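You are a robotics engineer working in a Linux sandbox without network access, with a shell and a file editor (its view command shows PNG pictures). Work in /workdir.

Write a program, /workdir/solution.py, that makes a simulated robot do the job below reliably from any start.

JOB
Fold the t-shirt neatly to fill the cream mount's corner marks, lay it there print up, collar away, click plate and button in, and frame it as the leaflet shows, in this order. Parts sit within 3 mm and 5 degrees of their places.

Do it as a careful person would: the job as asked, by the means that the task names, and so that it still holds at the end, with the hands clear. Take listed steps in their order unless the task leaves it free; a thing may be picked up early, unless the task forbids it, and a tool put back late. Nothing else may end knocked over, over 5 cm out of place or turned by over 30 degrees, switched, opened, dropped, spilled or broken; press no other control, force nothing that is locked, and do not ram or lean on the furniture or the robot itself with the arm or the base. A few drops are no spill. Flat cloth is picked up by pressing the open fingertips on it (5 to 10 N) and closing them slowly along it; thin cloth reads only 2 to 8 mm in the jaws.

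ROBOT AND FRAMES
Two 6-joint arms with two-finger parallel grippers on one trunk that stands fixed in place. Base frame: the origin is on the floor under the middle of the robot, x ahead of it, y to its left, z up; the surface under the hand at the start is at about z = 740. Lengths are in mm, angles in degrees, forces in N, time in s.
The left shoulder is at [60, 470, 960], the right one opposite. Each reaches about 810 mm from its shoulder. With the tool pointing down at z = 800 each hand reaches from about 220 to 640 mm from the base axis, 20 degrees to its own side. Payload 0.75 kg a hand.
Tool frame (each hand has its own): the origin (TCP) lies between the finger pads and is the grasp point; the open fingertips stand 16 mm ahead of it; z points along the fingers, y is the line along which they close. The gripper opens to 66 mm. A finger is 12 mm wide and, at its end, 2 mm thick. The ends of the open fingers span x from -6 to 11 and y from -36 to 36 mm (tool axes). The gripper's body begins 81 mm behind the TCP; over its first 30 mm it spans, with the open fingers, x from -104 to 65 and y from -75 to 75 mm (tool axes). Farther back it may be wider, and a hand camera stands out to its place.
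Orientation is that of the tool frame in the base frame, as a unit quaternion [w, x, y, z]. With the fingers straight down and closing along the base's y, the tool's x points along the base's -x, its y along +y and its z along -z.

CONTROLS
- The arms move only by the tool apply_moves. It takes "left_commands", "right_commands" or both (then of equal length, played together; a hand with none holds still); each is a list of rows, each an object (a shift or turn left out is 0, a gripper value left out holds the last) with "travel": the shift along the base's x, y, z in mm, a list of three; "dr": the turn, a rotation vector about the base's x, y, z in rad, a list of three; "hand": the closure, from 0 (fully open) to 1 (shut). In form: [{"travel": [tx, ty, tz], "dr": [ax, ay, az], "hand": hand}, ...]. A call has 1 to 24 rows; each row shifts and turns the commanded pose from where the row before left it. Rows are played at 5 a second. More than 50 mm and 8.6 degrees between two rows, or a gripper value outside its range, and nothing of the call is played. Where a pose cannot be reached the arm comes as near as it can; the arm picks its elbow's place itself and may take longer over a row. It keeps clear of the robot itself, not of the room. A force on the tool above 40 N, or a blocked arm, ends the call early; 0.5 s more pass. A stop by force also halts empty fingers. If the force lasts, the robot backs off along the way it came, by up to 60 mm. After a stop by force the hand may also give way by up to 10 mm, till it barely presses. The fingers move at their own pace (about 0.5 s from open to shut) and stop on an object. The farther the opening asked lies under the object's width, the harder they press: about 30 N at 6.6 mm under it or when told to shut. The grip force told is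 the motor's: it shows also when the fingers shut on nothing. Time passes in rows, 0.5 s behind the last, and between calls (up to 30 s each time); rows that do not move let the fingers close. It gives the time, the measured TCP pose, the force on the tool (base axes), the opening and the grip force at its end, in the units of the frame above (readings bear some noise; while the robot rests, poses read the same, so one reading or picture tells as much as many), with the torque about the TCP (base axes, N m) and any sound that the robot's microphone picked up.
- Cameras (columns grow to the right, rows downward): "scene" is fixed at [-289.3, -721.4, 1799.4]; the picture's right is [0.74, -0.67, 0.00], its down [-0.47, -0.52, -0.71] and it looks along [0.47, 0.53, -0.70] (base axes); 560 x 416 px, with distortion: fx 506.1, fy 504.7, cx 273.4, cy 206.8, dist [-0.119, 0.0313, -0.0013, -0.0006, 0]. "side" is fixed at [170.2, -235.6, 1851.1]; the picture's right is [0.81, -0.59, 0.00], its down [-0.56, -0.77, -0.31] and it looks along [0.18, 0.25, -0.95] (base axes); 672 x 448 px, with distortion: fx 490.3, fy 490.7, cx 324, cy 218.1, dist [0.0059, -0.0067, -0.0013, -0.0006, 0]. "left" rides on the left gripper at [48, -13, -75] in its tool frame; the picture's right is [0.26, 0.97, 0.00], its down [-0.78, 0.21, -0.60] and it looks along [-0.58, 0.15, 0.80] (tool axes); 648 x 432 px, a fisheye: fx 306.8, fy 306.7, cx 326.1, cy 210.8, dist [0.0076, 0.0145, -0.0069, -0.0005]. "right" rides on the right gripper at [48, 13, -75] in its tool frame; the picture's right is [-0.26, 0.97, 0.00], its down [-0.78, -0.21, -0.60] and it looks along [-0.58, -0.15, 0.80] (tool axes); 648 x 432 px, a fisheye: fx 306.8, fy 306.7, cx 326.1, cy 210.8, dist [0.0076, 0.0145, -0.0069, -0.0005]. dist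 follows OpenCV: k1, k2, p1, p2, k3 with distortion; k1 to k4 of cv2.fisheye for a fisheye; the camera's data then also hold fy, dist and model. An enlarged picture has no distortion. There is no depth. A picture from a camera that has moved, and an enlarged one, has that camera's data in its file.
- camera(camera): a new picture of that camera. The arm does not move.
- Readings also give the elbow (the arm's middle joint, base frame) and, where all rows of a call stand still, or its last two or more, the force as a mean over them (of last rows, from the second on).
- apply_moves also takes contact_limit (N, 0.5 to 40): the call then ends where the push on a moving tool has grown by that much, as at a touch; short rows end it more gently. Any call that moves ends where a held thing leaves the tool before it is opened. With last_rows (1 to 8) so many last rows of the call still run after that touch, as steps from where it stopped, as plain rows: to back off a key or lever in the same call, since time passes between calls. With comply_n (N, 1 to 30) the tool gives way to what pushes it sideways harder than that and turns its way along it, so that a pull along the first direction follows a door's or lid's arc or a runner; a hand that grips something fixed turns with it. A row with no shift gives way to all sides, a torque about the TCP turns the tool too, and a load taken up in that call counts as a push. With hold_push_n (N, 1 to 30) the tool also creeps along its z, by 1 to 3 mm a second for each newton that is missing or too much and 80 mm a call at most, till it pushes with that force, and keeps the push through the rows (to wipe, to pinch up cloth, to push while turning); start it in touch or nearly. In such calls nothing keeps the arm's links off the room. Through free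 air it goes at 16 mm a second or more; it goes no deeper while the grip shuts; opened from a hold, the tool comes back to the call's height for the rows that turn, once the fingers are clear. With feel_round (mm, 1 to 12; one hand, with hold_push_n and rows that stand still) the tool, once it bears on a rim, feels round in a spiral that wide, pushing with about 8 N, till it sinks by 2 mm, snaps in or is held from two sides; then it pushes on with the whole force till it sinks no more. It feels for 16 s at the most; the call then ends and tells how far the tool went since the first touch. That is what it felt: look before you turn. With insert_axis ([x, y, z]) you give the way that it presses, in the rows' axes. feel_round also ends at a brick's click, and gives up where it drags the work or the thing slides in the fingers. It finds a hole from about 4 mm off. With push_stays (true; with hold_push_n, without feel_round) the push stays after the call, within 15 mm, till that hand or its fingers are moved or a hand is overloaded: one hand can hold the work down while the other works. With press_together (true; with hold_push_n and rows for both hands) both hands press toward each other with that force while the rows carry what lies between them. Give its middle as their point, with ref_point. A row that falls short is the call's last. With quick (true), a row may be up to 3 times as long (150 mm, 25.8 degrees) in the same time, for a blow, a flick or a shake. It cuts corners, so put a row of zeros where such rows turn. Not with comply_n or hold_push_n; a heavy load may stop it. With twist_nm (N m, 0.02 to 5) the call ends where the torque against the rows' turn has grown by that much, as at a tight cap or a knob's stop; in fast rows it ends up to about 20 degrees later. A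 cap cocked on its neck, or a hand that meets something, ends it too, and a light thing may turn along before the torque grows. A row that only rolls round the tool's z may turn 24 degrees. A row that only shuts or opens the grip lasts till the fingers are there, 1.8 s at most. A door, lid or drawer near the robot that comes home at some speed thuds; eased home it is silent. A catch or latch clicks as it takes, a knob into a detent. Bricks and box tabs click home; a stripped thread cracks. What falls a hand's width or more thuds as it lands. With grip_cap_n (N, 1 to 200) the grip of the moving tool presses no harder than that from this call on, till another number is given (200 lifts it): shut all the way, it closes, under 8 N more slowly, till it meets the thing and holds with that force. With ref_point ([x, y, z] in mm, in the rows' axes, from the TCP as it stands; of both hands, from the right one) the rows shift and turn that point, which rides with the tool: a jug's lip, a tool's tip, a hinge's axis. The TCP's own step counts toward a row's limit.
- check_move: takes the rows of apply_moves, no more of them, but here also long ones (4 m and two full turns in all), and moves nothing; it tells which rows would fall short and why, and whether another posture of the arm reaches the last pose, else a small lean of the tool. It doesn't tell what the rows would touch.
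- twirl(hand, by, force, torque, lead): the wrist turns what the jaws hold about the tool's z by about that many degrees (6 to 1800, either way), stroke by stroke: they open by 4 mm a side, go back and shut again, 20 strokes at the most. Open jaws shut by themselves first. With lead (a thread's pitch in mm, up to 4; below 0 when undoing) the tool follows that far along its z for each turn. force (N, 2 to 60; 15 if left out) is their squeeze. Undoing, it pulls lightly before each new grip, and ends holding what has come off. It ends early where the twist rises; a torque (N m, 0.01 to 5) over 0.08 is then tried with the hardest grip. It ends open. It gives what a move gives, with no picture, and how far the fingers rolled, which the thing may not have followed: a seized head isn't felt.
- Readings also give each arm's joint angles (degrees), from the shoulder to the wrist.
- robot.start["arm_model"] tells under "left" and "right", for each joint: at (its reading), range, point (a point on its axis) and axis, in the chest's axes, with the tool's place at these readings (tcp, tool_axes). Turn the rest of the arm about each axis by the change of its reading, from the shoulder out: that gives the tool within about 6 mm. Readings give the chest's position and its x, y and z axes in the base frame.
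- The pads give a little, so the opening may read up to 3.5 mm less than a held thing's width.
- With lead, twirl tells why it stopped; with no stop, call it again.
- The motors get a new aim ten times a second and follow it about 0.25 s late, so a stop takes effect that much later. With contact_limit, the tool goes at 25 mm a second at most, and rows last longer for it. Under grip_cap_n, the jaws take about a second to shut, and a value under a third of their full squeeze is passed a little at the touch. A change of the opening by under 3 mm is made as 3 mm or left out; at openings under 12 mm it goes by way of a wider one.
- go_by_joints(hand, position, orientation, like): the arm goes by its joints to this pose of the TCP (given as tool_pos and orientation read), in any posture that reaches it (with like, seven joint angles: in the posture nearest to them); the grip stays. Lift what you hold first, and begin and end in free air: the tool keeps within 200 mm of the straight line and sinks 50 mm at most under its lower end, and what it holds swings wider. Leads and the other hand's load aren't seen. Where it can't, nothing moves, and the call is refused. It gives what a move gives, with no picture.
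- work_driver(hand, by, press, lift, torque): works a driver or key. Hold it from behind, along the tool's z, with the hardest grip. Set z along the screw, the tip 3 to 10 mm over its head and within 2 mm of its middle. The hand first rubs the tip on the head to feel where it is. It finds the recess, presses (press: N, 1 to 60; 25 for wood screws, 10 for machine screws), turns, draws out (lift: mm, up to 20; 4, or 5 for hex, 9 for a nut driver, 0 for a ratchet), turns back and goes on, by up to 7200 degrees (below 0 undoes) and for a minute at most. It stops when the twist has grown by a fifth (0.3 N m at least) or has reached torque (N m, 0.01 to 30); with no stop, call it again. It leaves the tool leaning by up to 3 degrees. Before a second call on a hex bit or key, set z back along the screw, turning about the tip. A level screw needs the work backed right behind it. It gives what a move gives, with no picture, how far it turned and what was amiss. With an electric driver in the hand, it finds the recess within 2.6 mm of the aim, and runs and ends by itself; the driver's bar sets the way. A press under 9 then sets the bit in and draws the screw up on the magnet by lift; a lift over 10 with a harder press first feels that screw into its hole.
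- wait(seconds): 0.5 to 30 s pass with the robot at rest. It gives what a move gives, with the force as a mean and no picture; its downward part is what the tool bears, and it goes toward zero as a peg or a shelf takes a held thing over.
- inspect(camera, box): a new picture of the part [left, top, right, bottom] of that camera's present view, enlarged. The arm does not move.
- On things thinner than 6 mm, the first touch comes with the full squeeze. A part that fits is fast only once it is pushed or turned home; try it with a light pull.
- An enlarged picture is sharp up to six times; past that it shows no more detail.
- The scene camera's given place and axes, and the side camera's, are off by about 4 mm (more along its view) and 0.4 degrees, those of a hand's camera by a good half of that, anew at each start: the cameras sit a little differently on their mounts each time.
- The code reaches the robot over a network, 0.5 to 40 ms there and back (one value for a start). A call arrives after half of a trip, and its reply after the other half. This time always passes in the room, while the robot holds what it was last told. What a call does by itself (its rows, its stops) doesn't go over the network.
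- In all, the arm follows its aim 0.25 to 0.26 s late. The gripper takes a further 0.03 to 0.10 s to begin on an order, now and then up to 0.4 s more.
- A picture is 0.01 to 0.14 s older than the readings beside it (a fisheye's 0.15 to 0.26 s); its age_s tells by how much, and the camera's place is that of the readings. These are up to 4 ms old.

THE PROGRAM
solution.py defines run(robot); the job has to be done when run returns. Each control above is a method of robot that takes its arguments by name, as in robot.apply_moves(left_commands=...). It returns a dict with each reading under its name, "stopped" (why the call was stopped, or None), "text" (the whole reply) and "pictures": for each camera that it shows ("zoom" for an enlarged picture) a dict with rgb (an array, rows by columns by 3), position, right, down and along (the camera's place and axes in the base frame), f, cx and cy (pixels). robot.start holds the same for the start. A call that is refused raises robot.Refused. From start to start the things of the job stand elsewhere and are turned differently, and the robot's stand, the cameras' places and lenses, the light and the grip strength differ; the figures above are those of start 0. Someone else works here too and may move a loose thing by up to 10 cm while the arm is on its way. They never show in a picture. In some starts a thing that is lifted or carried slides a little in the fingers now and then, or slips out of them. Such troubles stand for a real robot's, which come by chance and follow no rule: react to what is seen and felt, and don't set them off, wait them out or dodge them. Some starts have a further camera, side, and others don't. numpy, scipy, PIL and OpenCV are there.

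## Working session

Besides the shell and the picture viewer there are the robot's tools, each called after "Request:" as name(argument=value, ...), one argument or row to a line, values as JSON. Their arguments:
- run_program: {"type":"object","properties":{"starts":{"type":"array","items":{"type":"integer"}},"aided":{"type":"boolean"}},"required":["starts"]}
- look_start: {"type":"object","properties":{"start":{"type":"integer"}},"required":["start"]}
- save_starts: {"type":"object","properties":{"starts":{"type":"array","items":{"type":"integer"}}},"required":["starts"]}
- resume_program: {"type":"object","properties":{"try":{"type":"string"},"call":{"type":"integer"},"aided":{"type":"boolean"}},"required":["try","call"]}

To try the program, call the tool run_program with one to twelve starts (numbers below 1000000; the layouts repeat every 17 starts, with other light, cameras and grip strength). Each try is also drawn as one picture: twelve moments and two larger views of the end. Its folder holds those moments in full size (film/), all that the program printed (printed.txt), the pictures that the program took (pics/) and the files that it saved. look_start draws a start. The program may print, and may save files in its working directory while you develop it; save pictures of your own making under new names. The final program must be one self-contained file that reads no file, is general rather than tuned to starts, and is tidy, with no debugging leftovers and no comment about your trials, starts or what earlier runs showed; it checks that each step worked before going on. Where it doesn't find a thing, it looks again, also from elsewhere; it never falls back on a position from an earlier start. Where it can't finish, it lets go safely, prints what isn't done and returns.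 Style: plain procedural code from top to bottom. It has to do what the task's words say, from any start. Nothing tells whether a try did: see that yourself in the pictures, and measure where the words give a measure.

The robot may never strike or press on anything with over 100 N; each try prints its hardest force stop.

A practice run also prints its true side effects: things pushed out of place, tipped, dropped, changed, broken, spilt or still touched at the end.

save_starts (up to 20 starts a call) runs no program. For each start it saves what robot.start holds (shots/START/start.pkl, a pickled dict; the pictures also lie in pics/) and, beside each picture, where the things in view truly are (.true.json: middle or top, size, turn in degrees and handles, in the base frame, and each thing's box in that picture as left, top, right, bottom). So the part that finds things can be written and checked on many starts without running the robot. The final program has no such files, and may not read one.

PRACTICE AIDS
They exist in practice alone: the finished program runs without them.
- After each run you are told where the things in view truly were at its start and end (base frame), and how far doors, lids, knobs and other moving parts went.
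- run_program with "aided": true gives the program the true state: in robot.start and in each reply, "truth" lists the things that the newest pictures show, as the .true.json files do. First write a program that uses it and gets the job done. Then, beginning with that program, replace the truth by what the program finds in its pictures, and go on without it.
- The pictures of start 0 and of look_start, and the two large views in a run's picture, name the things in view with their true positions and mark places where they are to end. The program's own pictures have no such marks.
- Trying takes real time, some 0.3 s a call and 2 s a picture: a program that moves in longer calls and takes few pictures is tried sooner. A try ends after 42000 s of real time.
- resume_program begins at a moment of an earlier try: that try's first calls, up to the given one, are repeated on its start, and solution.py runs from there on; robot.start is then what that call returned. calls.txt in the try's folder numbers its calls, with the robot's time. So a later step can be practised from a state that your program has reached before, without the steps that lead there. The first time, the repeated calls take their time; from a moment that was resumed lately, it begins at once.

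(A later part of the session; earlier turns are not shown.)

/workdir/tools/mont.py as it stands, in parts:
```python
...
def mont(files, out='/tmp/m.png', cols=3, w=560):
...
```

Request:
run_program(
  starts=[691,692,693,694,696,697,698,700,701,703,704,705],
)

```text
start 691: the program ran to its end; ended at 443 s after 315 calls; force stops 0; side effects: none; picture: runs/090_start691/film.png
truly, at the start (base frame, mm): yellow baby t-shirt middle [513.0, 73.0, 763.0], its own corners (two of the hem, then the upper outer ends) [[569.0, 24.0, 775.0], [417.0, 22.0, 742.0], [499.0, 168.0, 741.0], [588.0, 41.0, 767.0]], the middle of its top edge [579.0, 28.0, 742.0], 25% lying open; open box frame middle [545.0, 365.0, 764.0], turned 120.0 degrees; keepsake plate middle [546.0, -117.0, 748.0], turned 103.0 degrees; keepsake button middle [343.0, -137.0, 748.0], turned 35.0 degrees; peg holder middle [333.0, -253.0, 744.0], turned -90.0 degrees
truly, at the end (base frame, mm): yellow baby t-shirt middle [499.0, -251.0, 763.0], its own corners (two of the hem, then the upper outer ends) [[583.0, -241.0, 764.0], [567.0, -251.0, 762.0], [494.0, -294.0, 768.0], [497.0, -201.0, 769.0]], the middle of its top edge [579.0, -250.0, 764.0], 25% lying open; open box frame middle [511.0, -247.0, 764.0], turned 90.0 degrees; keepsake plate middle [391.0, -248.0, 750.0], turned -90.0 degrees; keepsake button middle [629.0, -248.0, 751.0], turned 7.0 degrees
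Done.

start 692: the program ran to its end; ended at 391 s after 281 calls; force stops 0; side effects: none; picture: runs/090_start692/film.png
truly, at the start (base frame, mm): yellow baby t-shirt middle [463.0, 123.0, 763.0], its own corners (two of the hem, then the upper outer ends) [[519.0, 74.0, 775.0], [367.0, 72.0, 742.0], [449.0, 218.0, 741.0], [538.0, 91.0, 767.0]], the middle of its top edge [529.0, 78.0, 742.0], 25% lying open; open box frame middle [491.0, 405.0, 764.0], turned 97.0 degrees; keepsake plate middle [543.0, -59.0, 748.0], turned 2.0 degrees; keepsake button middle [302.0, -327.0, 748.0], turned -3.0 degrees; peg holder middle [283.0, -203.0, 744.0], turned -90.0 degrees
truly, at the end (base frame, mm): yellow baby t-shirt middle [449.0, -195.0, 763.0], its own corners (two of the hem, then the upper outer ends) [[534.0, -183.0, 759.0], [522.0, -211.0, 758.0], [450.0, -230.0, 758.0], [465.0, -174.0, 758.0]], the middle of its top edge [531.0, -181.0, 762.0], 25% lying open; open box frame middle [461.0, -198.0, 764.0], turned 90.0 degrees; keepsake plate middle [341.0, -198.0, 750.0], turned -90.0 degrees; keepsake button middle [579.0, -198.0, 751.0], turned 40.0 degrees
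Done.

start 693: the program ran to its end; ended at 572 s after 394 calls; force stops 0; side effects: none; picture: runs/090_start693/film.png
truly, at the start (base frame, mm): yellow baby t-shirt middle [463.0, 23.0, 763.0], its own corners (two of the hem, then the upper outer ends) [[519.0, -26.0, 775.0], [367.0, -28.0, 742.0], [449.0, 118.0, 741.0], [538.0, -9.0, 767.0]], the middle of its top edge [529.0, -22.0, 742.0], 25% lying open; open box frame middle [461.0, 260.0, 764.0], turned -87.0 degrees; keepsake plate middle [362.0, -185.0, 748.0], turned -11.0 degrees; keepsake button middle [306.0, -74.0, 748.0], turned -168.0 degrees; peg holder middle [283.0, -303.0, 744.0], turned -90.0 degrees
truly, at the end (base frame, mm): yellow baby t-shirt middle [452.0, -296.0, 762.0], its own corners (two of the hem, then the upper outer ends) [[542.0, -277.0, 761.0], [531.0, -304.0, 762.0], [458.0, -336.0, 757.0], [447.0, -261.0, 759.0]], the middle of its top edge [530.0, -295.0, 767.0], 26% lying open; open box frame middle [460.0, -296.0, 764.0], turned -90.0 degrees; keepsake plate middle [341.0, -298.0, 750.0], turned -90.0 degrees; keepsake button middle [579.0, -298.0, 751.0], turned 154.0 degrees
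Done.

start 694: the program ran to its end; ended at 489 s after 346 calls; force stops 0; side effects: none; picture: runs/090_start694/film.png
truly, at the start (base frame, mm): yellow baby t-shirt middle [555.0, -116.0, 763.0], its own corners (two of the hem, then the upper outer ends) [[609.0, -166.0, 775.0], [458.0, -164.0, 742.0], [543.0, -19.0, 741.0], [629.0, -149.0, 767.0]], the middle of its top edge [620.0, -163.0, 742.0], 25% lying open; open box frame middle [553.0, 200.0, 764.0], turned -2.0 degrees; keepsake plate middle [393.0, -148.0, 748.0], turned 61.0 degrees; keepsake button middle [359.0, -270.0, 748.0], turned 39.0 degrees; peg holder middle [383.0, -403.0, 744.0], turned -90.0 degrees
truly, at the end (base frame, mm): yellow baby t-shirt middle [550.0, -392.0, 762.0], its own corners (two of the hem, then the upper outer ends) [[627.0, -389.0, 759.0], [626.0, -424.0, 764.0], [543.0, -422.0, 758.0], [555.0, -344.0, 758.0]], the middle of its top edge [634.0, -389.0, 760.0], 25% lying open; open box frame middle [561.0, -396.0, 764.0], turned -90.0 degrees; keepsake plate middle [441.0, -398.0, 750.0], turned -90.0 degrees; keepsake button middle [679.0, -398.0, 751.0], turned 14.0 degrees; peg holder middle [383.0, -403.0, 744.0], turned -90.0 degrees
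Done.

start 696: the program ran to its end; ended at 535 s after 388 calls; force stops 0; side effects: none; picture: runs/090_start696/film.png
truly, at the start (base frame, mm): yellow baby t-shirt middle [513.0, 73.0, 763.0], its own corners (two of the hem, then the upper outer ends) [[569.0, 24.0, 775.0], [417.0, 22.0, 742.0], [499.0, 168.0, 741.0], [588.0, 41.0, 767.0]], the middle of its top edge [579.0, 28.0, 742.0], 25% lying open; open box frame middle [556.0, 330.0, 764.0], turned 105.0 degrees; keepsake plate middle [515.0, -100.0, 748.0], turned 8.0 degrees; keepsake button middle [336.0, -375.0, 748.0], turned 160.0 degrees; peg holder middle [333.0, -253.0, 744.0], turned -90.0 degrees
truly, at the end (base frame, mm): yellow baby t-shirt middle [502.0, -250.0, 763.0], its own corners (two of the hem, then the upper outer ends) [[587.0, -243.0, 755.0], [576.0, -277.0, 765.0], [520.0, -276.0, 766.0], [528.0, -225.0, 759.0]], the middle of its top edge [581.0, -251.0, 764.0], 26% lying open; open box frame middle [511.0, -246.0, 764.0], turned 90.0 degrees; keepsake plate middle [391.0, -248.0, 750.0], turned -90.0 degrees; keepsake button middle [629.0, -248.0, 751.0], turned -168.0 degrees
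Done.

start 697: the program ran to its end; ended at 398 s after 281 calls; force stops 0; side effects: none; picture: runs/090_start697/film.png
truly, at the start (base frame, mm): yellow baby t-shirt middle [451.0, 34.0, 763.0], its own corners (two of the hem, then the upper outer ends) [[493.0, -27.0, 775.0], [345.0, 8.0, 742.0], [461.0, 130.0, 741.0], [516.0, -16.0, 767.0]], the middle of its top edge [504.0, -27.0, 742.0], 25% lying open; open box frame middle [418.0, 362.0, 764.0], turned -8.0 degrees; keepsake plate middle [308.0, -364.0, 749.0], turned -121.0 degrees; keepsake button middle [310.0, -100.0, 748.0], turned 101.0 degrees; peg holder middle [233.0, -253.0, 744.0], turned -90.0 degrees; leaflet middle [734.0, 12.0, 873.0], turned -86.0 degrees
truly, at the end (base frame, mm): yellow baby t-shirt middle [400.0, -248.0, 763.0], its own corners (two of the hem, then the upper outer ends) [[486.0, -235.0, 767.0], [471.0, -282.0, 767.0], [390.0, -275.0, 763.0], [413.0, -230.0, 762.0]], the middle of its top edge [474.0, -245.0, 771.0], 26% lying open; open box frame middle [411.0, -246.0, 764.0], turned -90.0 degrees; keepsake plate middle [291.0, -248.0, 750.0], turned -90.0 degrees; keepsake button middle [529.0, -248.0, 751.0], turned 70.0 degrees
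Done.

start 698: the program ran to its end; ended at 943 s after 743 calls; force stops 4, the hardest at 45 N; side effects: none; picture: runs/090_start698/film.png
truly, at the start (base frame, mm): yellow baby t-shirt middle [513.0, 73.0, 763.0], its own corners (two of the hem, then the upper outer ends) [[569.0, 24.0, 775.0], [417.0, 22.0, 742.0], [499.0, 168.0, 741.0], [588.0, 41.0, 767.0]], the middle of its top edge [579.0, 28.0, 742.0], 25% lying open; open box frame middle [546.0, 376.0, 764.0], turned -80.0 degrees; keepsake plate middle [593.0, -114.0, 748.0], turned -100.0 degrees; keepsake button middle [363.0, -365.0, 748.0], turned 170.0 degrees; peg holder middle [333.0, -253.0, 744.0], turned -90.0 degrees
truly, at the end (base frame, mm): yellow baby t-shirt middle [588.0, -163.0, 757.0], its own corners (two of the hem, then the upper outer ends) [[658.0, -261.0, 747.0], [634.0, -283.0, 758.0], [579.0, -179.0, 757.0], [616.0, -110.0, 744.0]], the middle of its top edge [630.0, -146.0, 757.0], 32% lying open; open box frame middle [509.0, -246.0, 778.0], turned -85.0 degrees; keepsake plate middle [391.0, -248.0, 750.0], turned -90.0 degrees; keepsake button middle [629.0, -248.0, 751.0], turned 169.0 degrees
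Not done: set the frame (the frame does not sit round the mount).

start 700: the program ran to its end; ended at 405 s after 283 calls; force stops 0; side effects: none; picture: runs/090_start700/film.png
truly, at the start (base frame, mm): yellow baby t-shirt middle [463.0, 123.0, 763.0], its own corners (two of the hem, then the upper outer ends) [[519.0, 74.0, 775.0], [367.0, 72.0, 742.0], [449.0, 218.0, 741.0], [538.0, 91.0, 767.0]], the middle of its top edge [529.0, 78.0, 742.0], 25% lying open; open box frame middle [541.0, 405.0, 764.0], turned -4.0 degrees; keepsake plate middle [396.0, -79.0, 749.0], turned 90.0 degrees; keepsake button middle [275.0, -337.0, 748.0], turned -88.0 degrees; peg holder middle [283.0, -203.0, 744.0], turned -90.0 degrees
truly, at the end (base frame, mm): yellow baby t-shirt middle [450.0, -192.0, 762.0], its own corners (two of the hem, then the upper outer ends) [[533.0, -188.0, 756.0], [529.0, -233.0, 753.0], [437.0, -231.0, 764.0], [461.0, -171.0, 760.0]], the middle of its top edge [530.0, -195.0, 760.0], 26% lying open; open box frame middle [459.0, -197.0, 764.0], turned -90.0 degrees; keepsake plate middle [341.0, -198.0, 750.0], turned -90.0 degrees; keepsake button middle [579.0, -198.0, 751.0], turned -34.0 degrees
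Done.

start 701: the program ran to its end; ended at 527 s after 374 calls; force stops 0; side effects: none; picture: runs/090_start701/film.png
truly, at the start (base frame, mm): yellow baby t-shirt middle [513.0, -127.0, 763.0], its own corners (two of the hem, then the upper outer ends) [[569.0, -176.0, 775.0], [417.0, -178.0, 742.0], [499.0, -32.0, 741.0], [588.0, -159.0, 767.0]], the middle of its top edge [579.0, -172.0, 742.0], 25% lying open; open box frame middle [529.0, 120.0, 764.0], turned 92.0 degrees; keepsake plate middle [473.0, -260.0, 748.0], turned -100.0 degrees; keepsake button middle [317.0, -188.0, 748.0], turned -140.0 degrees; peg holder middle [333.0, -453.0, 744.0], turned -90.0 degrees
truly, at the end (base frame, mm): yellow baby t-shirt middle [503.0, -444.0, 762.0], its own corners (two of the hem, then the upper outer ends) [[578.0, -432.0, 766.0], [583.0, -452.0, 764.0], [498.0, -490.0, 764.0], [500.0, -386.0, 753.0]], the middle of its top edge [583.0, -430.0, 769.0], 25% lying open; open box frame middle [511.0, -447.0, 764.0], turned 90.0 degrees; keepsake plate middle [391.0, -447.0, 750.0], turned -90.0 degrees; keepsake button middle [629.0, -448.0, 751.0], turned 173.0 degrees; peg holder middle [333.0, -453.0, 744.0], turned -90.0 degrees
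Done.

start 703: the program ran to its end; ended at 509 s after 337 calls; force stops 0; side effects: none; picture: runs/090_start703/film.png
truly, at the start (base frame, mm): yellow baby t-shirt middle [481.0, -27.0, 763.0], its own corners (two of the hem, then the upper outer ends) [[542.0, -68.0, 775.0], [392.0, -89.0, 742.0], [454.0, 67.0, 741.0], [559.0, -48.0, 767.0]], the middle of its top edge [552.0, -63.0, 742.0], 25% lying open; open box frame middle [407.0, 307.0, 764.0], turned 6.0 degrees; keepsake plate middle [336.0, -92.0, 748.0], turned -62.0 degrees; keepsake button middle [340.0, -168.0, 748.0], turned 50.0 degrees; peg holder middle [283.0, -303.0, 744.0], turned -90.0 degrees; leaflet middle [706.0, -6.0, 873.0], turned -88.0 degrees
truly, at the end (base frame, mm): yellow baby t-shirt middle [447.0, -298.0, 762.0], its own corners (two of the hem, then the upper outer ends) [[524.0, -279.0, 760.0], [502.0, -347.0, 762.0], [467.0, -329.0, 758.0], [458.0, -279.0, 760.0]], the middle of its top edge [531.0, -306.0, 758.0], 24% lying open; open box frame middle [461.0, -297.0, 764.0], turned 90.0 degrees; keepsake plate middle [341.0, -298.0, 750.0], turned -90.0 degrees; keepsake button middle [579.0, -298.0, 751.0], turned 25.0 degrees
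Done.

start 704: the program ran to its end; ended at 418 s after 297 calls; force stops 0; side effects: none; picture: runs/090_start704/film.png
truly, at the start (base frame, mm): yellow baby t-shirt middle [507.0, -26.0, 763.0], its own corners (two of the hem, then the upper outer ends) [[551.0, -85.0, 775.0], [403.0, -55.0, 742.0], [513.0, 71.0, 741.0], [574.0, -73.0, 767.0]], the middle of its top edge [562.0, -85.0, 742.0], 25% lying open; open box frame middle [484.0, 310.0, 764.0], turned -67.0 degrees; keepsake plate middle [329.0, -140.0, 748.0], turned -120.0 degrees; keepsake button middle [292.0, -430.0, 748.0], turned 155.0 degrees; peg holder middle [283.0, -303.0, 744.0], turned -90.0 degrees
truly, at the end (base frame, mm): yellow baby t-shirt middle [449.0, -299.0, 763.0], its own corners (two of the hem, then the upper outer ends) [[529.0, -291.0, 762.0], [524.0, -311.0, 761.0], [448.0, -333.0, 757.0], [459.0, -278.0, 758.0]], the middle of its top edge [534.0, -313.0, 763.0], 24% lying open; open box frame middle [461.0, -297.0, 764.0], turned -90.0 degrees; keepsake plate middle [341.0, -298.0, 750.0], turned -89.0 degrees; keepsake button middle [579.0, -298.0, 751.0], turned -136.0 degrees
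Done.

start 705: the program ran to its end; ended at 514 s after 391 calls; force stops 0; side effects: none; picture: runs/090_start705/film.png
truly, at the start (base frame, mm): yellow baby t-shirt middle [471.0, -216.0, 763.0], its own corners (two of the hem, then the upper outer ends) [[535.0, -253.0, 774.0], [386.0, -289.0, 745.0], [438.0, -122.0, 741.0], [553.0, -231.0, 767.0]], the middle of its top edge [545.0, -250.0, 742.0], 26% lying open; open box frame middle [428.0, 134.0, 764.0], turned 101.0 degrees; keepsake plate middle [401.0, -323.0, 748.0], turned 39.0 degrees; keepsake button middle [318.0, -117.0, 748.0], turned 48.0 degrees; peg holder middle [283.0, -503.0, 744.0], turned -90.0 degrees
truly, at the end (base frame, mm): yellow baby t-shirt middle [452.0, -493.0, 762.0], its own corners (two of the hem, then the upper outer ends) [[535.0, -472.0, 763.0], [530.0, -504.0, 762.0], [460.0, -537.0, 758.0], [437.0, -437.0, 758.0]], the middle of its top edge [535.0, -494.0, 766.0], 27% lying open; open box frame middle [461.0, -498.0, 764.0], turned 90.0 degrees; keepsake plate middle [341.0, -498.0, 750.0], turned -90.0 degrees; keepsake button middle [579.0, -497.0, 751.0], turned -9.0 degrees; peg holder middle [283.0, -503.0, 744.0], turned -90.0 degrees
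Done.
```

View /workdir/runs/090_start698/film.png

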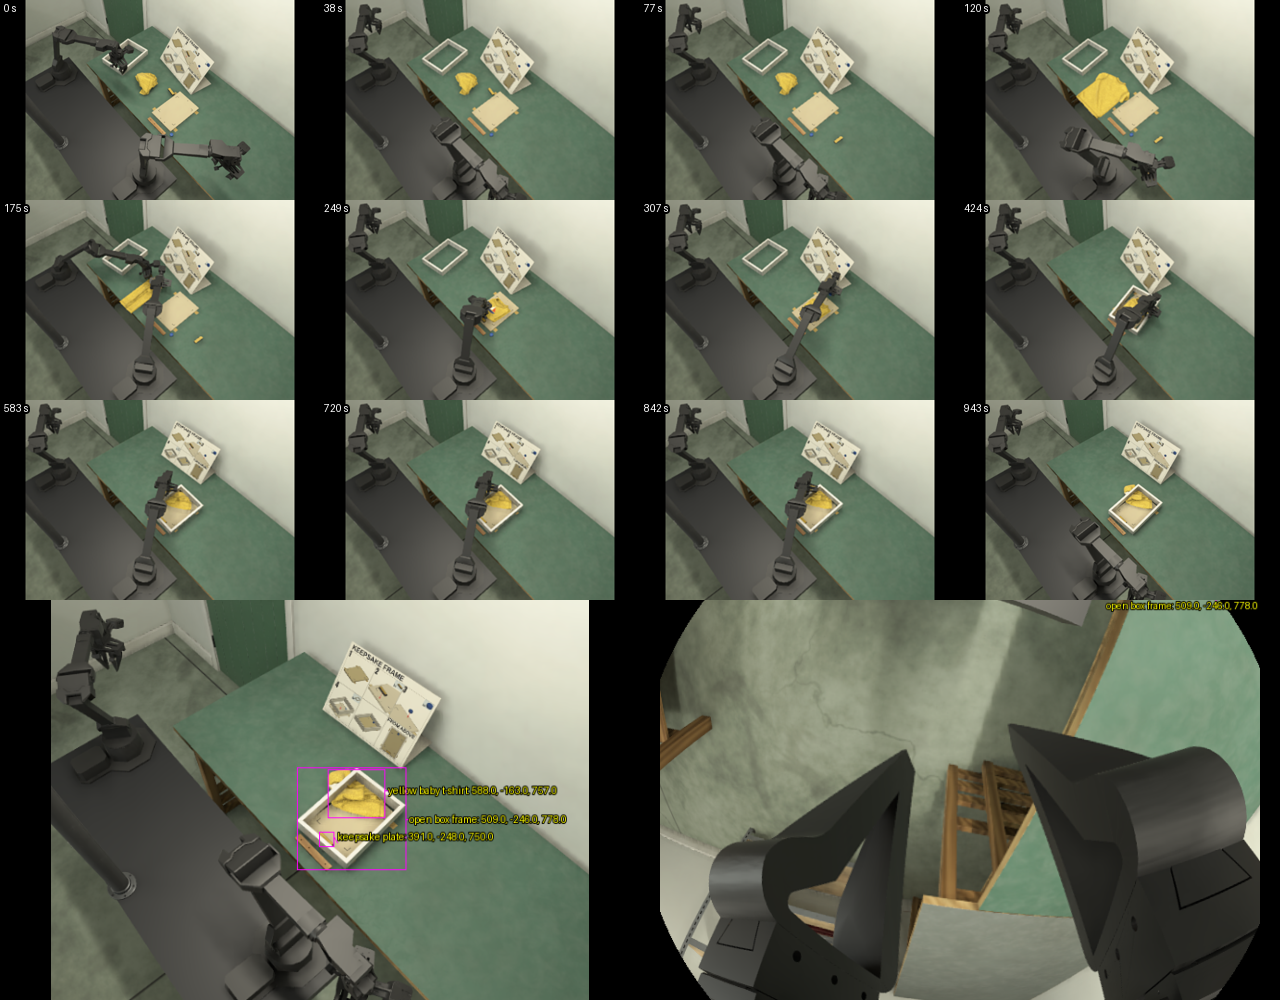

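```bash
cd /workdir; tools/ends 90 packet; cp /tmp/m.png /tmp/m90.png; sed -n '/^def frame_grip/,/^# ---/p' solution.py
```

```text
691 297 size 167 x 162 off [-3.3 -4.1] yaw -0.9 fill 0.86 beyond marks 10 blue 409
692 256 size 173 x 149 off [-2.   2.1] yaw 1.3 fill 0.90 beyond marks 0 blue 431
693 371 size 168 x 161 off [-0.8 -1.9] yaw 1.1 fill 0.93 beyond marks 5 blue 416
694 323 size 175 x 146 off [-0.2  3.5] yaw 0.0 fill 0.90 beyond marks 0 blue 438
696 369 size 171 x 165 off [-1.8  1.5] yaw -2.4 fill 0.85 beyond marks 6 blue 439
697 258 size 167 x 157 off [-2.1  0.9] yaw 1.3 fill 0.68 beyond marks 4 blue 387
698 272 size 173 x 157 off [-0.1 -0.2] yaw 1.6 fill 0.86 beyond marks 3 blue 495
700 262 size 167 x 155 off [-3.7  2. ] yaw -0.4 fill 0.89 beyond marks 3 blue 455
701 357 size 171 x 154 off [0.2 1.5] yaw 3.1 fill 0.89 beyond marks 3 blue 359
703 323 size 173 x 147 off [-4.5  0.8] yaw -1.4 fill 0.88 beyond marks 0 blue 389
704 268 size 175 x 146 off [ 0.5 -3.2] yaw -2.4 fill 0.87 beyond marks 1 blue 485
705 377 size 170 x 167 off [0.9 0.4] yaw 2.8 fill 0.89 beyond marks 9 blue 378
def frame_grip(hand, frame):
    """Where and how to grip a long wall, so that the hand faces ahead once that wall is on its own side."""
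    sides = [sign * frame.R[:, 1] for sign in (1, -1)]
    out = min(sides, key=lambda side: abs(norm((frame.top + FRAME[1] * side - shoulder(hand))[:2]) - 400) - 300 * SIDE[hand] * side[1])
    return frame.top + (FRAME[1] - FRAME_WALL / 2) * out - 22 * UP, attitude(angle_of(out) - 90 * SIDE[hand]), out


def holds_frame(hand):
    return abs(gap(hand) - FRAME_WALL) < 4


def take_frame(hand, frame):
    """Grips the frame by a long wall. Gives its pose in the hand, its second axis toward that wall; or None."""
    tip, R, out = frame_grip(hand, frame)
    go(hand, way(level(aim_of(hand), max(aim_of(hand)[2], 870))), way(tip + 70 * UP, R, 44),
       way(tip + 35 * UP, opening=30 if norm((tip - S.mount)[:2]) < 160 else 44))
    settle(hand, within=2.5, degrees=1.5)
    if norm(frame_grip(hand, locate_frame(frame) or frame)[0] - tip) > 8:
        return None
    if not (go(hand, way(tip, speed=60), way(), way(opening=0, rows=3), way()) and holds_frame(hand)):
        return None
    frame = locate_frame(frame) or frame
    if frame.R[:, 1] @ out < 0:
        frame.R = frame.R @ about_up(180)
    return hold_of(hand, frame)


def square_for(hand):
    """The frame's axes with its long walls along x and the held one on the hand's own side."""
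    return about_up(90 - 90 * SIDE[hand])


def carry_frame(hand, hold, middle, lift):
    """Carries the held frame to above a place and turns it square. False if that went wrong."""
    now = carried(hand, hold)
    first = angle_of(now.R[:, 0])
    last = nearest(angle_of(square_for(hand)[:, 0]), first, 360)
    ways = [way(*bring(hold, level(now.top, FRAME_TOP + lift), about_up(first)), speed=120)]
    for s in np.linspace(0, 1, 3 + int(abs(last - first) / 12))[1:]:
        top = level(now.top + s * (2 - s) * (middle - now.top), FRAME_TOP + lift)
        ways.append(way(*bring(hold, top, about_up(first + s * s * (last - first))), speed=150))
    return go(hand, *ways, way()) and holds_frame(hand)


def leave_frame(hand):
    go(hand, way(), way(opening=max(S.opening[hand], 26), rows=2), way(), way(aim_of(hand) + 50 * UP, speed=100))


def shift_frame(frame, middle):
    """Moves the frame to another place on the table with the left hand."""
    hold = take_frame('left', frame)
    if hold:
        carry_frame('left', hold, middle, 22)
        now = carried('left', hold)
        if holds_frame('left'):
            tip, R = bring(hold, level(now.top, FRAME_TOP), about_up(angle_of(now.R[:, 0])))
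            go('left', way(tip + 10 * UP, R, speed=150), way(tip - 2 * UP, speed=50))
    leave_frame('left')
    stand_back('left')


def frame_beyond(y):
    """Sees to it that the frame lies to the left of a line, as far as the table has room."""
    for _ in range(5):
        frame = find_frame()
        if frame.top[1] - abs(frame.R[1, :2]) @ FRAME > min(y, S.mount[1] + 595):
            return
        shift_frame(frame, vec(S.mount[0] - 30, min(y + 155, S.mount[1] + 715), 0))
    raise Stuck('the frame could not be moved out of the way')


def lower_frame(hold):
    """Lines the held frame up with the mount by sight and lets it down round it, feeling about if it catches. False if it slips."""
    def at(lift, shift=0 * UP, **options):
        return way(*bring(hold, on_mount(0, 0, FRAME_TOP + lift) + shift, square_for('right')), **options)

    for lift in (50, 30, 16):
        go('right', at(lift, speed=80))
        settle('right', within=1, degrees=0.4)
        if not holds_frame('right'):
            return False
        seen = sight_frame(carried('right', hold), two_views(on_mount(0, 0, FRAME_TOP + lift), 215))
        hold = hold_of('right', seen) if seen else hold
    go('right', at(14, speed=80))
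    settle('right', within=0.7, degrees=0.3, rounds=5)
    go('right', at(-2, speed=30), way())
    for radius in (2.5, 5):
        if carried('right', hold).top[2] < FRAME_TOP + 3.5:
            break
        go('right', *[at(1, radius * heading(angle), rows=2) for angle in range(0, 361, 45)], at(-2, rows=2), way())
    return holds_frame('right')


def feel_wall(outward, draw=0):
    """How much too high the frame's wall on one side stands, by touch. The fingertips then draw it outward by so much."""
    point = on_mount(*(outward[:2] * (FRAME - FRAME_WALL / 2)), FRAME_TOP)
    R = within_reach('right', point - 12 * UP, attitude(bearing('right', point)))
    tip = touching(point, R, 0)
    go('right', way(tip + 30 * UP, R, 0), way(tip + 14 * UP))
    settle('right', within=2, rounds=2)
    go('right', way(tip - 2 * UP, speed=40), way(push=3, rows=2), way(push=3))
    height = tip_of('right')[2] - tip[2]
    if draw:
        go('right', way(push=7), way(aim_of('right') + draw * outward, push=7, speed=20), way(push=7, rows=2))
    go('right', way(level(aim_of('right'), tip[2] + 30)))
    return height


def frame_sits():
    """Whether all four walls of the frame stand on the table. One that rests on the mount's edge is drawn off it."""
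    ways = [heading(angle) for angle in (270, 0, 90, 180)]
    for attempt in range(4):
        heights = vec(*map(feel_wall, ways))
        if np.ptp(heights) < 2.5 and abs(heights.mean()) < 5:
            return True
        if attempt == 3 or heights.min() < -6:
            return False
        feel_wall(ways[heights.argmax()], 9)


def set_frame():
    """Sets the frame round the mount; the left hand brings it within the right one's reach first."""
    relay, near = vec(min(S.mount[0] - 10, 490), max(S.mount[1] + 235, 0), 0), None
    for _ in range(7):
        frame, near = find_frame(near), None
        if norm((frame_grip('right', frame)[0] - shoulder('right'))[:2]) > 600:
            shift_frame(frame, relay)
            continue
        hold = take_frame('right', frame)
        lowered = hold and carry_frame('right', hold, S.mount, 68) and lower_frame(hold)
        leave_frame('right')
        sits = lowered and frame_sits()
        stand_back('right')
        if sits:
            return
        if lowered:
            near = SimpleNamespace(top=on_mount(0, 0, FRAME_TOP), R=np.eye(3))
    raise Stuck('the frame does not sit round the mount')


# ---------------------------------------------------------------- seeing the shirt
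```

View /tmp/m90.png

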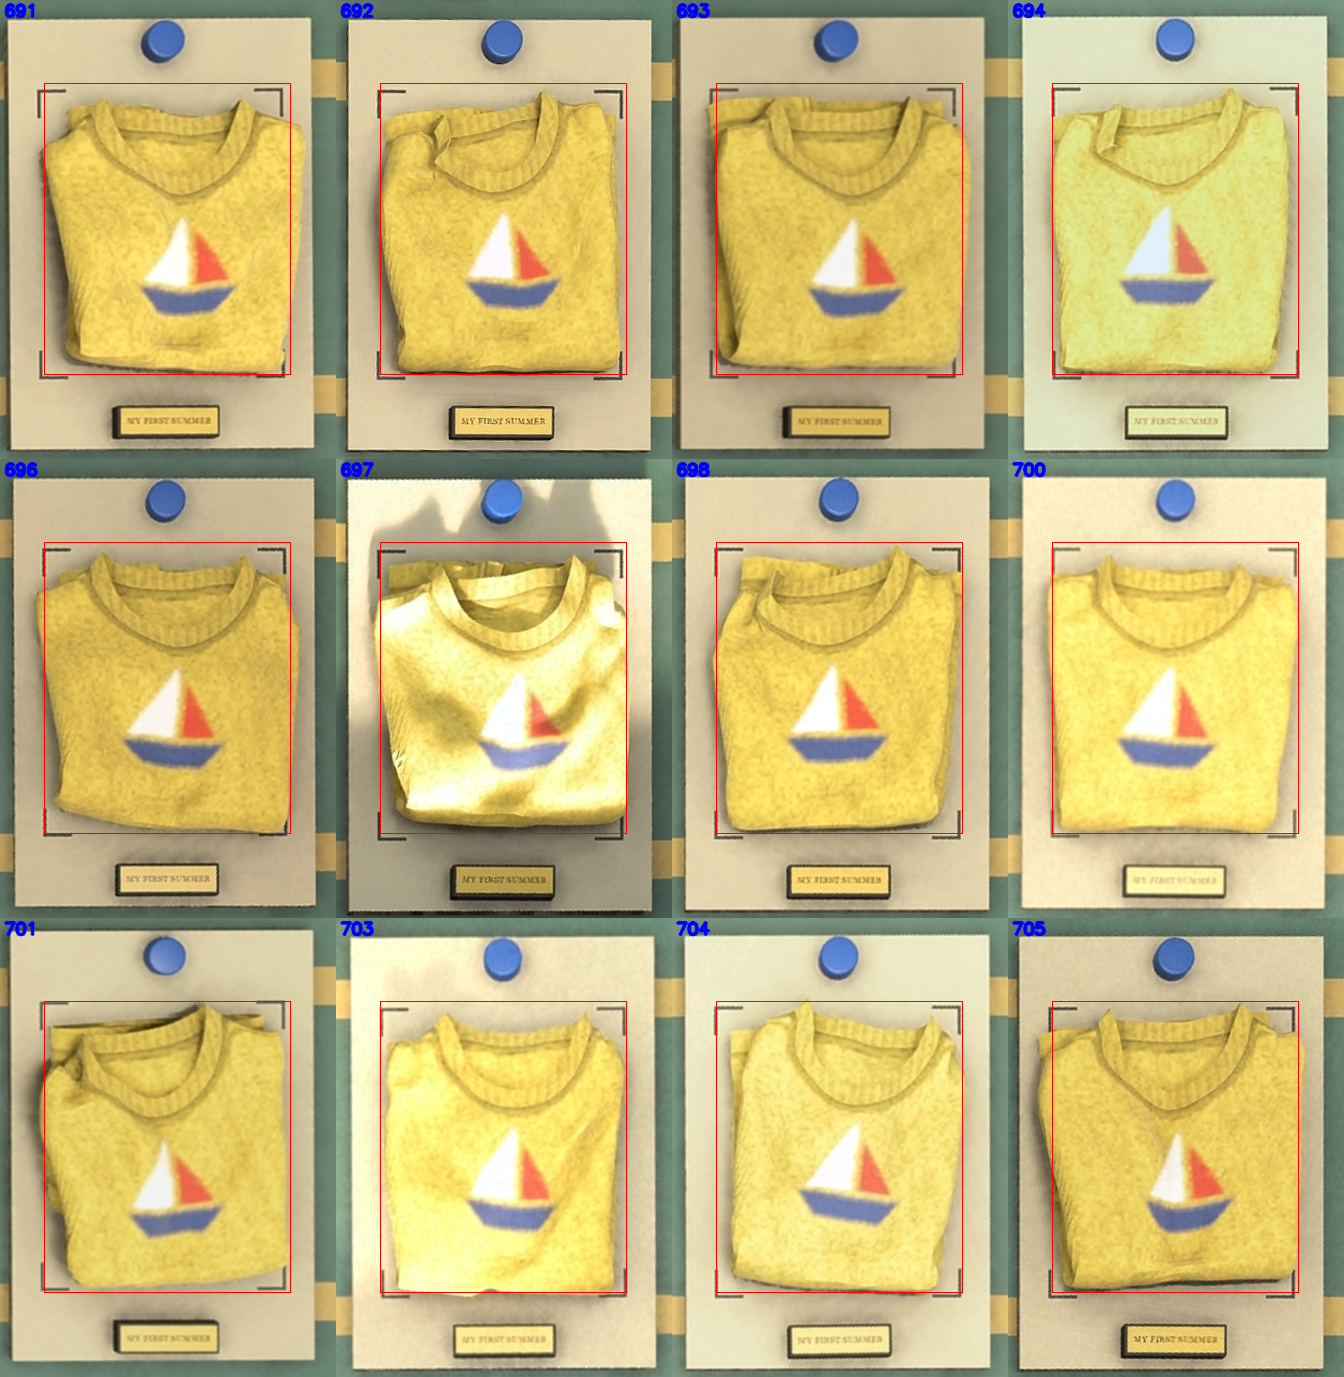

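```bash
cd /workdir && cat > /tmp/f.py <<'EOF'
exec(open('/workdir/dev/an.py').read())
d='runs/090_start698/'
calls=[l.split() for l in open(d+'calls.txt')]
ins=[c for c in calls if c[-1]=='inspect']
z=sorted(int(os.path.basename(f).split('_')[0]) for f in glob.glob(d+'pics/*_zoom.png'))
ims=[]
for c,n in zip(ins,z):
    if n<272 or float(c[1])>640: continue
    im=cv2.imread(d+'pics/%03d_zoom.png'%n); j=json.load(open(d+'pics/%03d_zoom.json'%n))
    h=250; im=cv2.resize(im,(int(im.shape[1]*h/im.shape[0]),h),interpolation=cv2.INTER_AREA)
    t=np.zeros((h,290,3),np.uint8); w=min(290,im.shape[1]); o=(im.shape[1]-w)//2; t[:,:w]=im[:,o:o+w]
    cv2.putText(t,'#%s %ss p%d'%(c[0],c[1],n),(2,14),0,.5,(0,0,255),1,cv2.LINE_AA); ims.append(t)
print(len(ims)); mont(ims[:30],cols=5,w=290)
print(' '.join('%s:%s%s'%(c[0],c[1],c[-1][0]) for c in calls if 345<float(c[1])<560))
EOF
python3 /tmp/f.py; ls runs/090_start698/pics | grep -v json | awk -F_ '$1>=272' | grep -v zoom | tr '\n' ' '; sed -n '/^def spot_frame/,/^def spot_button/p;/^def two_views/,/^# ---/p;/^def fit_solid/,/^# ---/p' solution.py
```

```text
30
221:346.1a 222:347.1w 223:347.1c 224:347.2i 225:348.0a 226:349.6a 227:351.2a 228:352.8a 229:355.5a 230:356.9a 231:357.9w 232:358.0c 233:358.0i 234:362.2a 235:362.3i 236:362.4c 237:362.6i 238:366.1a 239:366.9a 240:367.6a 241:367.7i 242:370.6a 243:370.7i 244:374.7a 245:375.9a 246:377.8a 247:381.6a 248:381.6c 249:381.9i 250:387.2a 251:388.0a 252:388.0i 253:391.5a 254:391.5i 255:394.9a 256:395.9a 257:396.6a 258:397.4a 259:398.1a 260:398.2i 261:398.2i 262:399.3a 263:400.0a 264:400.1i 265:400.1i 266:401.0a 267:401.7a 268:402.5a 269:403.2a 270:403.3i 271:403.3i 272:404.2a 273:404.9a 274:405.7a 275:406.4a 276:407.2a 277:407.9a 278:409.3a 279:414.1a 280:418.8a 281:420.8a 282:422.6a 283:424.2a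 284:424.9a 285:426.5a 286:427.4a 287:428.1a 288:429.7a 289:430.6a 290:432.2a 291:433.8a 292:434.5a 293:436.3a 294:437.0a 295:437.8a 296:439.3a 297:440.1a 298:442.4a 299:443.2a 300:443.9a 301:445.6a 302:447.3a 303:448.1a 304:449.8a 305:450.6a 306:451.4a 307:452.9a 308:453.9a 309:455.8a 310:456.6a 311:457.3a 312:458.9a 313:459.7a 314:461.3a 315:462.0a 316:463.6a 317:464.5a 318:466.1a 319:466.8a 320:467.6a 321:469.1a 322:469.9a 323:470.9a 324:471.6a 325:473.2a 326:474.1a 327:474.9a 328:476.5a 329:477.2a 330:478.8a 331:479.5a 332:481.2a 333:481.9a 334:483.5a 335:484.4a 336:486.3a 337:488.7a 338:489.6a 339:491.4a 340:492.9a 341:493.7a 342:495.9a 343:496.6a 344:498.2a 345:499.9a 346:500.9a 347:502.6a 348:503.4a 349:504.9a 350:505.9a 351:507.5a 352:509.0a 353:510.2a 354:511.9a 355:512.7a 356:514.2a 357:515.2a 358:517.0a 359:517.7a 360:519.3a 361:520.0a 362:524.2a 363:524.2i 364:524.3i 365:524.5c 366:524.7i 367:524.7i 368:529.6a 369:530.4a 370:531.2a 371:531.2i 372:531.3i 373:534.0a 374:534.1i 375:534.1i 376:536.6a 377:537.8a 378:539.9a 379:543.5a 380:543.5c 381:543.8i 382:548.6a 383:549.4a 384:550.1a 385:550.1i 386:553.4a 387:553.5i 388:556.9a 389:557.9a 390:558.6a 391:559.4a 392:559.4i 393:559.5i
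273_side.png 286_side.png 409_side.png 424_side.png 528_side.png def fit_solid(views, distance, height, top, R, spreads, scale):
    """Pose of an upright prism whose silhouette fits the outlines seen from each eye, and the outlines' misses.

    distance tells how far points lie outside its cross-section; spreads, how far off the first guess may be.
    """
    eyes = np.vstack([np.broadcast_to(eye, line.shape) for eye, line in views])
    rays = np.vstack([line for _, line in views]) - eyes

    def misses(x, use):
        Q = turn(x[3:]) @ R
        start, ahead = (eyes[use] - top - x[:3]) @ Q, rays[use] @ Q
        return np.min([distance(start - ahead * (start[:, 2:] + depth) / ahead[:, 2:])
                       for depth in np.linspace(0, height, 7 if height else 1)], 0)

    def softened(y, use, tolerance):
        off = misses(y, use)
        return np.r_[np.sign(off) * np.sqrt(np.log1p((off / tolerance) ** 2) * 30 / max(len(off), 1)) * tolerance / scale, y / spreads]

    x, every = np.zeros(6), slice(None)
    for tolerance in (4 * scale, 2 * scale, scale):
        x = least_squares(softened, x, args=(abs(misses(x, every)) < 5 * tolerance, tolerance), x_scale=spreads, ftol=1e-4).x
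    return SimpleNamespace(top=top + x[:3], R=turn(x[3:]) @ R, misses=abs(misses(x, every)))


# ---------------------------------------------------------------- the mount, and calibration by it
def two_views(centre, half):
    """Pictures of a place by the mount from two sides. If there is one fixed camera only, the right hand's helps out."""
    pictures = [view(name, centre, half) for name in fixed_cameras()]
    if len(pictures) > 1:
        return pictures
    if norm(aim_of('right') - centre) < half:
        return pictures + [picture('right')]
    pictures.append(look_from('right', lookouts('right')[1]))
    stand_back('right')
    return pictures


# ---------------------------------------------------------------- finding things
def spot_frame(c):
    """Rough pose of the frame as it lies on the table, or None."""
    def bands(q):
        off = abs(off_box(FRAME)(q) + FRAME_WALL / 2)
        return (1, off < 6), (-1, abs(off - 14) < 5)

    top, foot = (chart(c, on_mount(-20, 300, z), (260, 620), 4.0) for z in (FRAME_TOP - 3, TABLE + 3))
    match = best_match(top, white(top.rgb) & white(foot.rgb), bands, 200, 3)
    return SimpleNamespace(top=level(match.middle, FRAME_TOP), R=match.R) if match.score > 0.3 else None


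def sight_frame(guess, pictures):
    """The frame's pose, refined on its outline against the table, or None. With one picture only, it is taken to lie level."""
    views = []
    for c in pictures:
        m = chart(c, guess.top - 24 * UP, FRAME + 80, 0.7, about_up(angle_of(guess.R[:, 0])))
        lit = cv2.erode((m.rgb.max(-1) > 45).astype(np.uint8), disc(7))
        table = closed(opened(green(m.rgb), 3), 3)
        edge = table ^ np.roll(table, 1, 0) | table ^ np.roll(table, 1, 1)
        eye, line = c['position'], m.points[edge & (lit > 0)][::4]
        beside_mount = [off_box(MOUNT)(eye + (line - eye) * (z - eye[2]) / (line[:, 2:] - eye[2]) - S.mount) > 2.5 for z in (TABLE, BOARD)]
        views.append((eye, line[np.all(beside_mount, 0)]))
    fit = fit_solid(views, off_box(FRAME), FRAME_HEIGHT, guess.top, guess.R, HELD if len(views) > 1 else LYING, 0.5)
    rim = fit.top + along(mirrored(vec([-1, 1], [1, 1])) * (FRAME - FRAME_WALL / 2), 6) @ fit.R.T
    whiteness = max(white(sample(c['rgb'], project(c, rim)[:, None], 0)).mean() for c in pictures)
    return fit if (fit.misses < 1.2).sum() > 110 * len(views) and whiteness > 0.55 else None


def frame_near(guess):
    """The frame's pose if it lies about as guessed, or None. Over the mount it may lie askew."""
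    if abs(guess.top - S.mount)[1] < MOUNT[1] + abs(guess.R[1, :2]) @ FRAME:
        return sight_frame(guess, two_views(guess.top, 215))
    return next(filter(None, (sight_frame(guess, [view(name, guess.top, 215)]) for name in fixed_cameras())), None)


def locate_frame(near=None):
    """The frame's pose as the fixed cameras show it, or None."""
    found = near and frame_near(near)
    for name in [] if found else fixed_cameras():
        guess = spot_frame(picture(name))
        found = guess and frame_near(guess)
        if found:
            break
    return found


def find_frame(near=None):
    """The frame's pose. If the fixed cameras do not show it, the left hand's looks too."""
    found = locate_frame(near)
    for y in (420, 620):
        if not found:
            c = look_over('left', on_mount(-170, y), -20)
            guess = spot_frame(c)
            found = guess and sight_frame(guess, [c]) or locate_frame()
    if not found:
        raise Stuck('the frame was not found')
    S.frame = found
    return found


def spot_button(c, centre, half, step=1.0):
```

View /tmp/m.png

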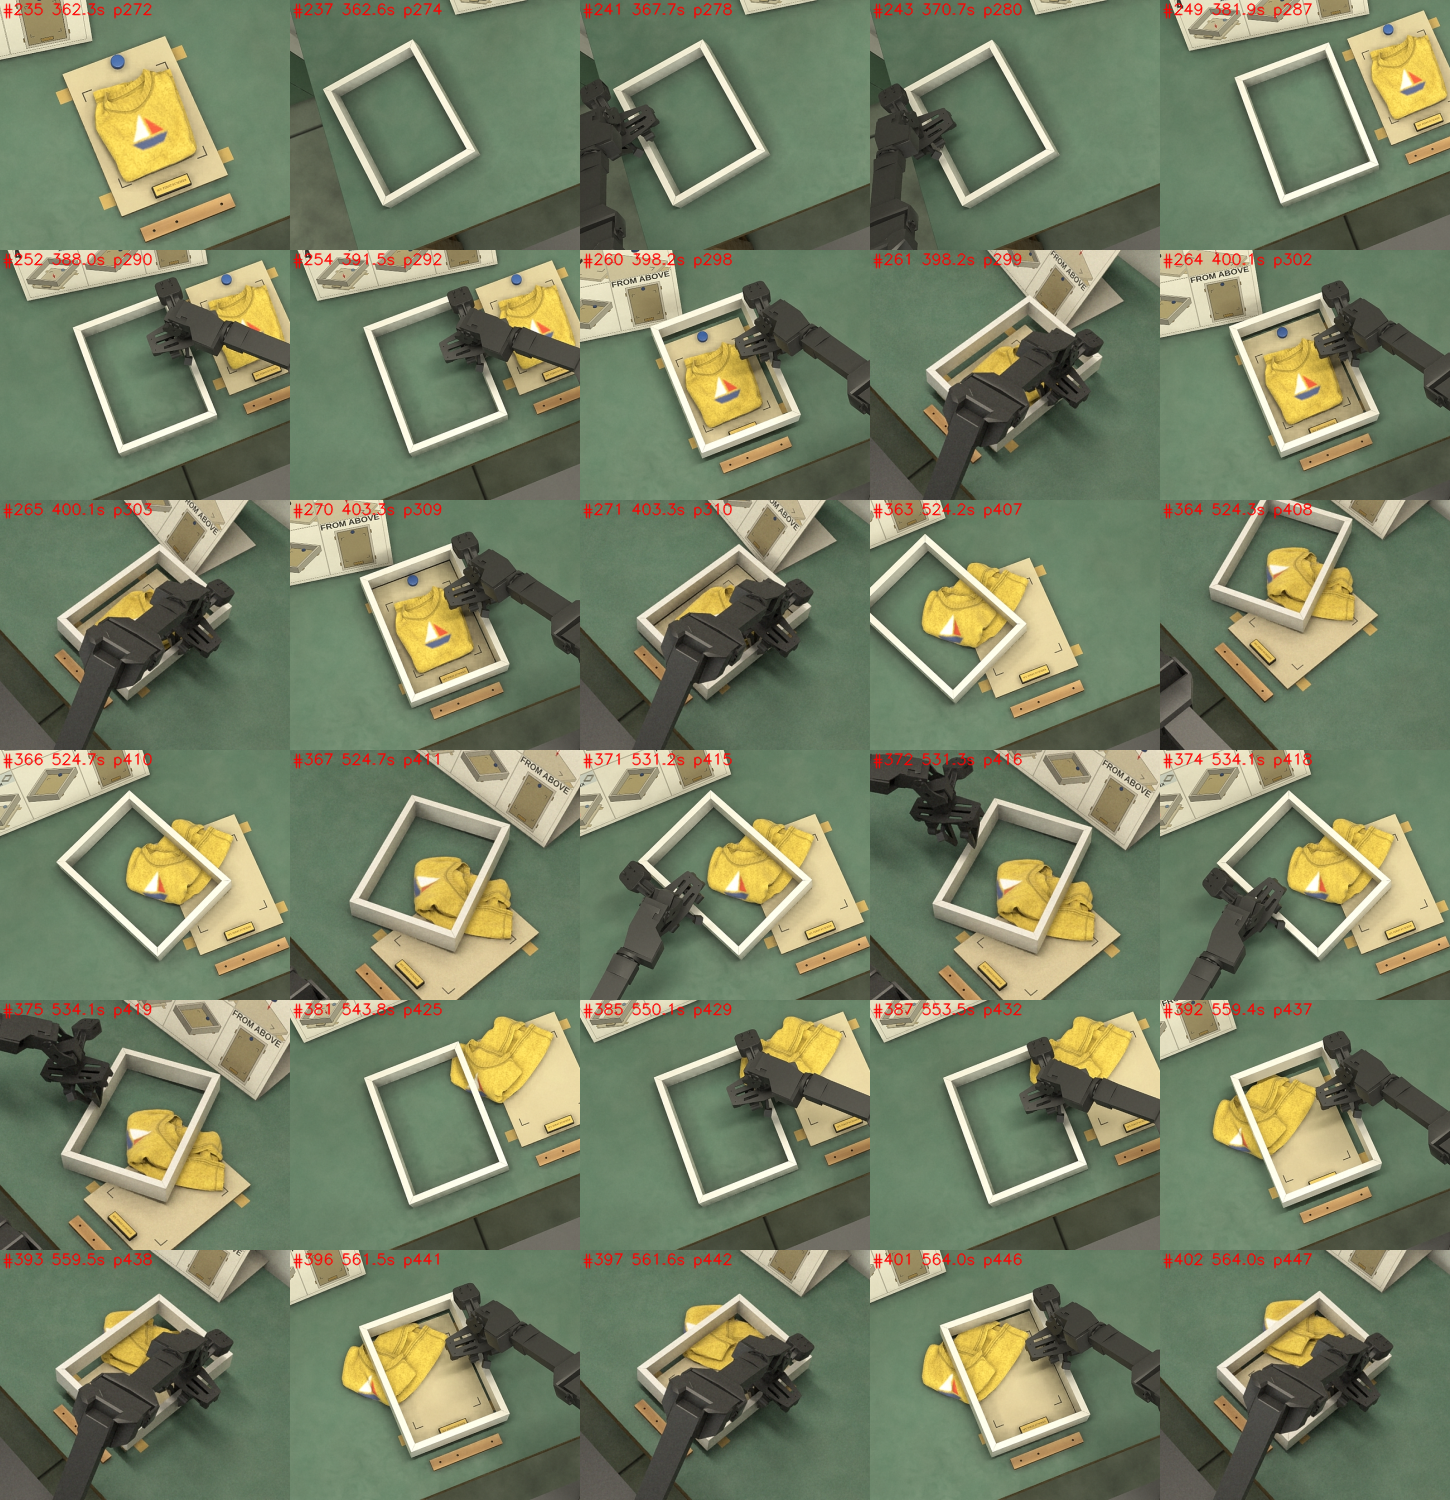

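```bash
cd /workdir && python3 - <<'EOF'
import glob,os
for r in ('069','072','073','075','076','082','083','084','085','090'):
    out=[]
    for d in sorted(glob.glob('runs/%s_*'%r)):
        if not os.path.exists(d+'/calls.txt'): continue
        calls=[l.split() for l in open(d+'/calls.txt')]
        last=max(i for i,c in enumerate(calls) if c[-1] in('inspect','camera'))
        t=[float(c[1]) for c in calls[last:]]
        circles=sum(4.3<b-a<5.1 for a,b in zip(t[:11],t[1:12]))
        out.append('%s:%d/%d'%(d[-3:],len(calls)-last,circles))
    print(r,' '.join(out))
EOF
grep -n "say(" dev/p_5frame.py; grep -h "^walls\|^heights\|^sits" runs/0[678]*/log.txt | awk '{print}' | wc -l
```

```text
069 403:1/0 404:1/0 405:2/1 406:1/0 407:1/0 408:2/0 409:13/0 410:4/0 411:2/0 412:1/0 413:1/0 414:4/0
072 500:1/0 501:17/1 502:1/0 503:1/0 504:2/0 505:1/0 506:1/0 507:14/1 508:1/0 509:1/0 510:2/0 511:1/0
073 512:1/0 513:1/0 514:1/0 515:1/0 516:1/0 517:14/1 518:1/0 524:1/0 525:1/0 526:1/0 527:1/0 528:1/0
075 515:1/0 517:1/0 524:1/0 527:1/0 528:1/0 529:1/0 530:1/0 531:1/0 532:1/0 533:1/0 534:1/0 535:15/1
076 536:1/0 537:6/1 538:1/0 539:9/1 540:1/0 542:1/0 543:7/0 544:1/0 545:1/0 552:1/0 558:1/0 569:1/0
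082 600:27/0 601:26/0 602:24/0 603:24/0 604:23/0 605:20/0 606:28/0 607:23/0 608:27/0 609:27/0 610:26/0 611:29/1
083 612:27/0 613:27/0 614:26/0 615:26/0 616:23/0 617:29/0 620:28/0 626:25/0 629:28/0 631:29/2 632:28/1 633:28/0
084 646:2/1 647:2/0 648:2/0 649:2/0 650:2/0 651:2/0 652:2/0 653:2/0 654:6/0 655:2/0 660:2/0 661:2/0
085 670:28/0 671:22/0 672:26/0 673:26/0 675:24/0 676:27/0 677:28/0 678:26/0 680:28/1 682:28/0 684:26/0 685:26/0
090 691:22/0 692:25/0 693:28/2 694:25/0 696:28/0 697:23/0 698:7/0 700:21/0 701:23/2 703:22/0 704:29/1 705:27/0
27:    say('frame', hand, frame.top, round(angle_of(frame.R[:, 0]), 1), round(tilt_of(frame), 1))
88:        say('air', lift, seen and (seen.top - S.mount, seen.top - carried('right', hold).top, np.degrees(rotvec(seen.R @ square_for('right').T))))
94:        say('down', carried('right', hold).top - S.mount, np.degrees(rotvec(carried('right', hold).R @ square_for('right').T)))
121:        say('walls', heights)
142:        say('sits', sits, lowered and seen_frame())
206
```

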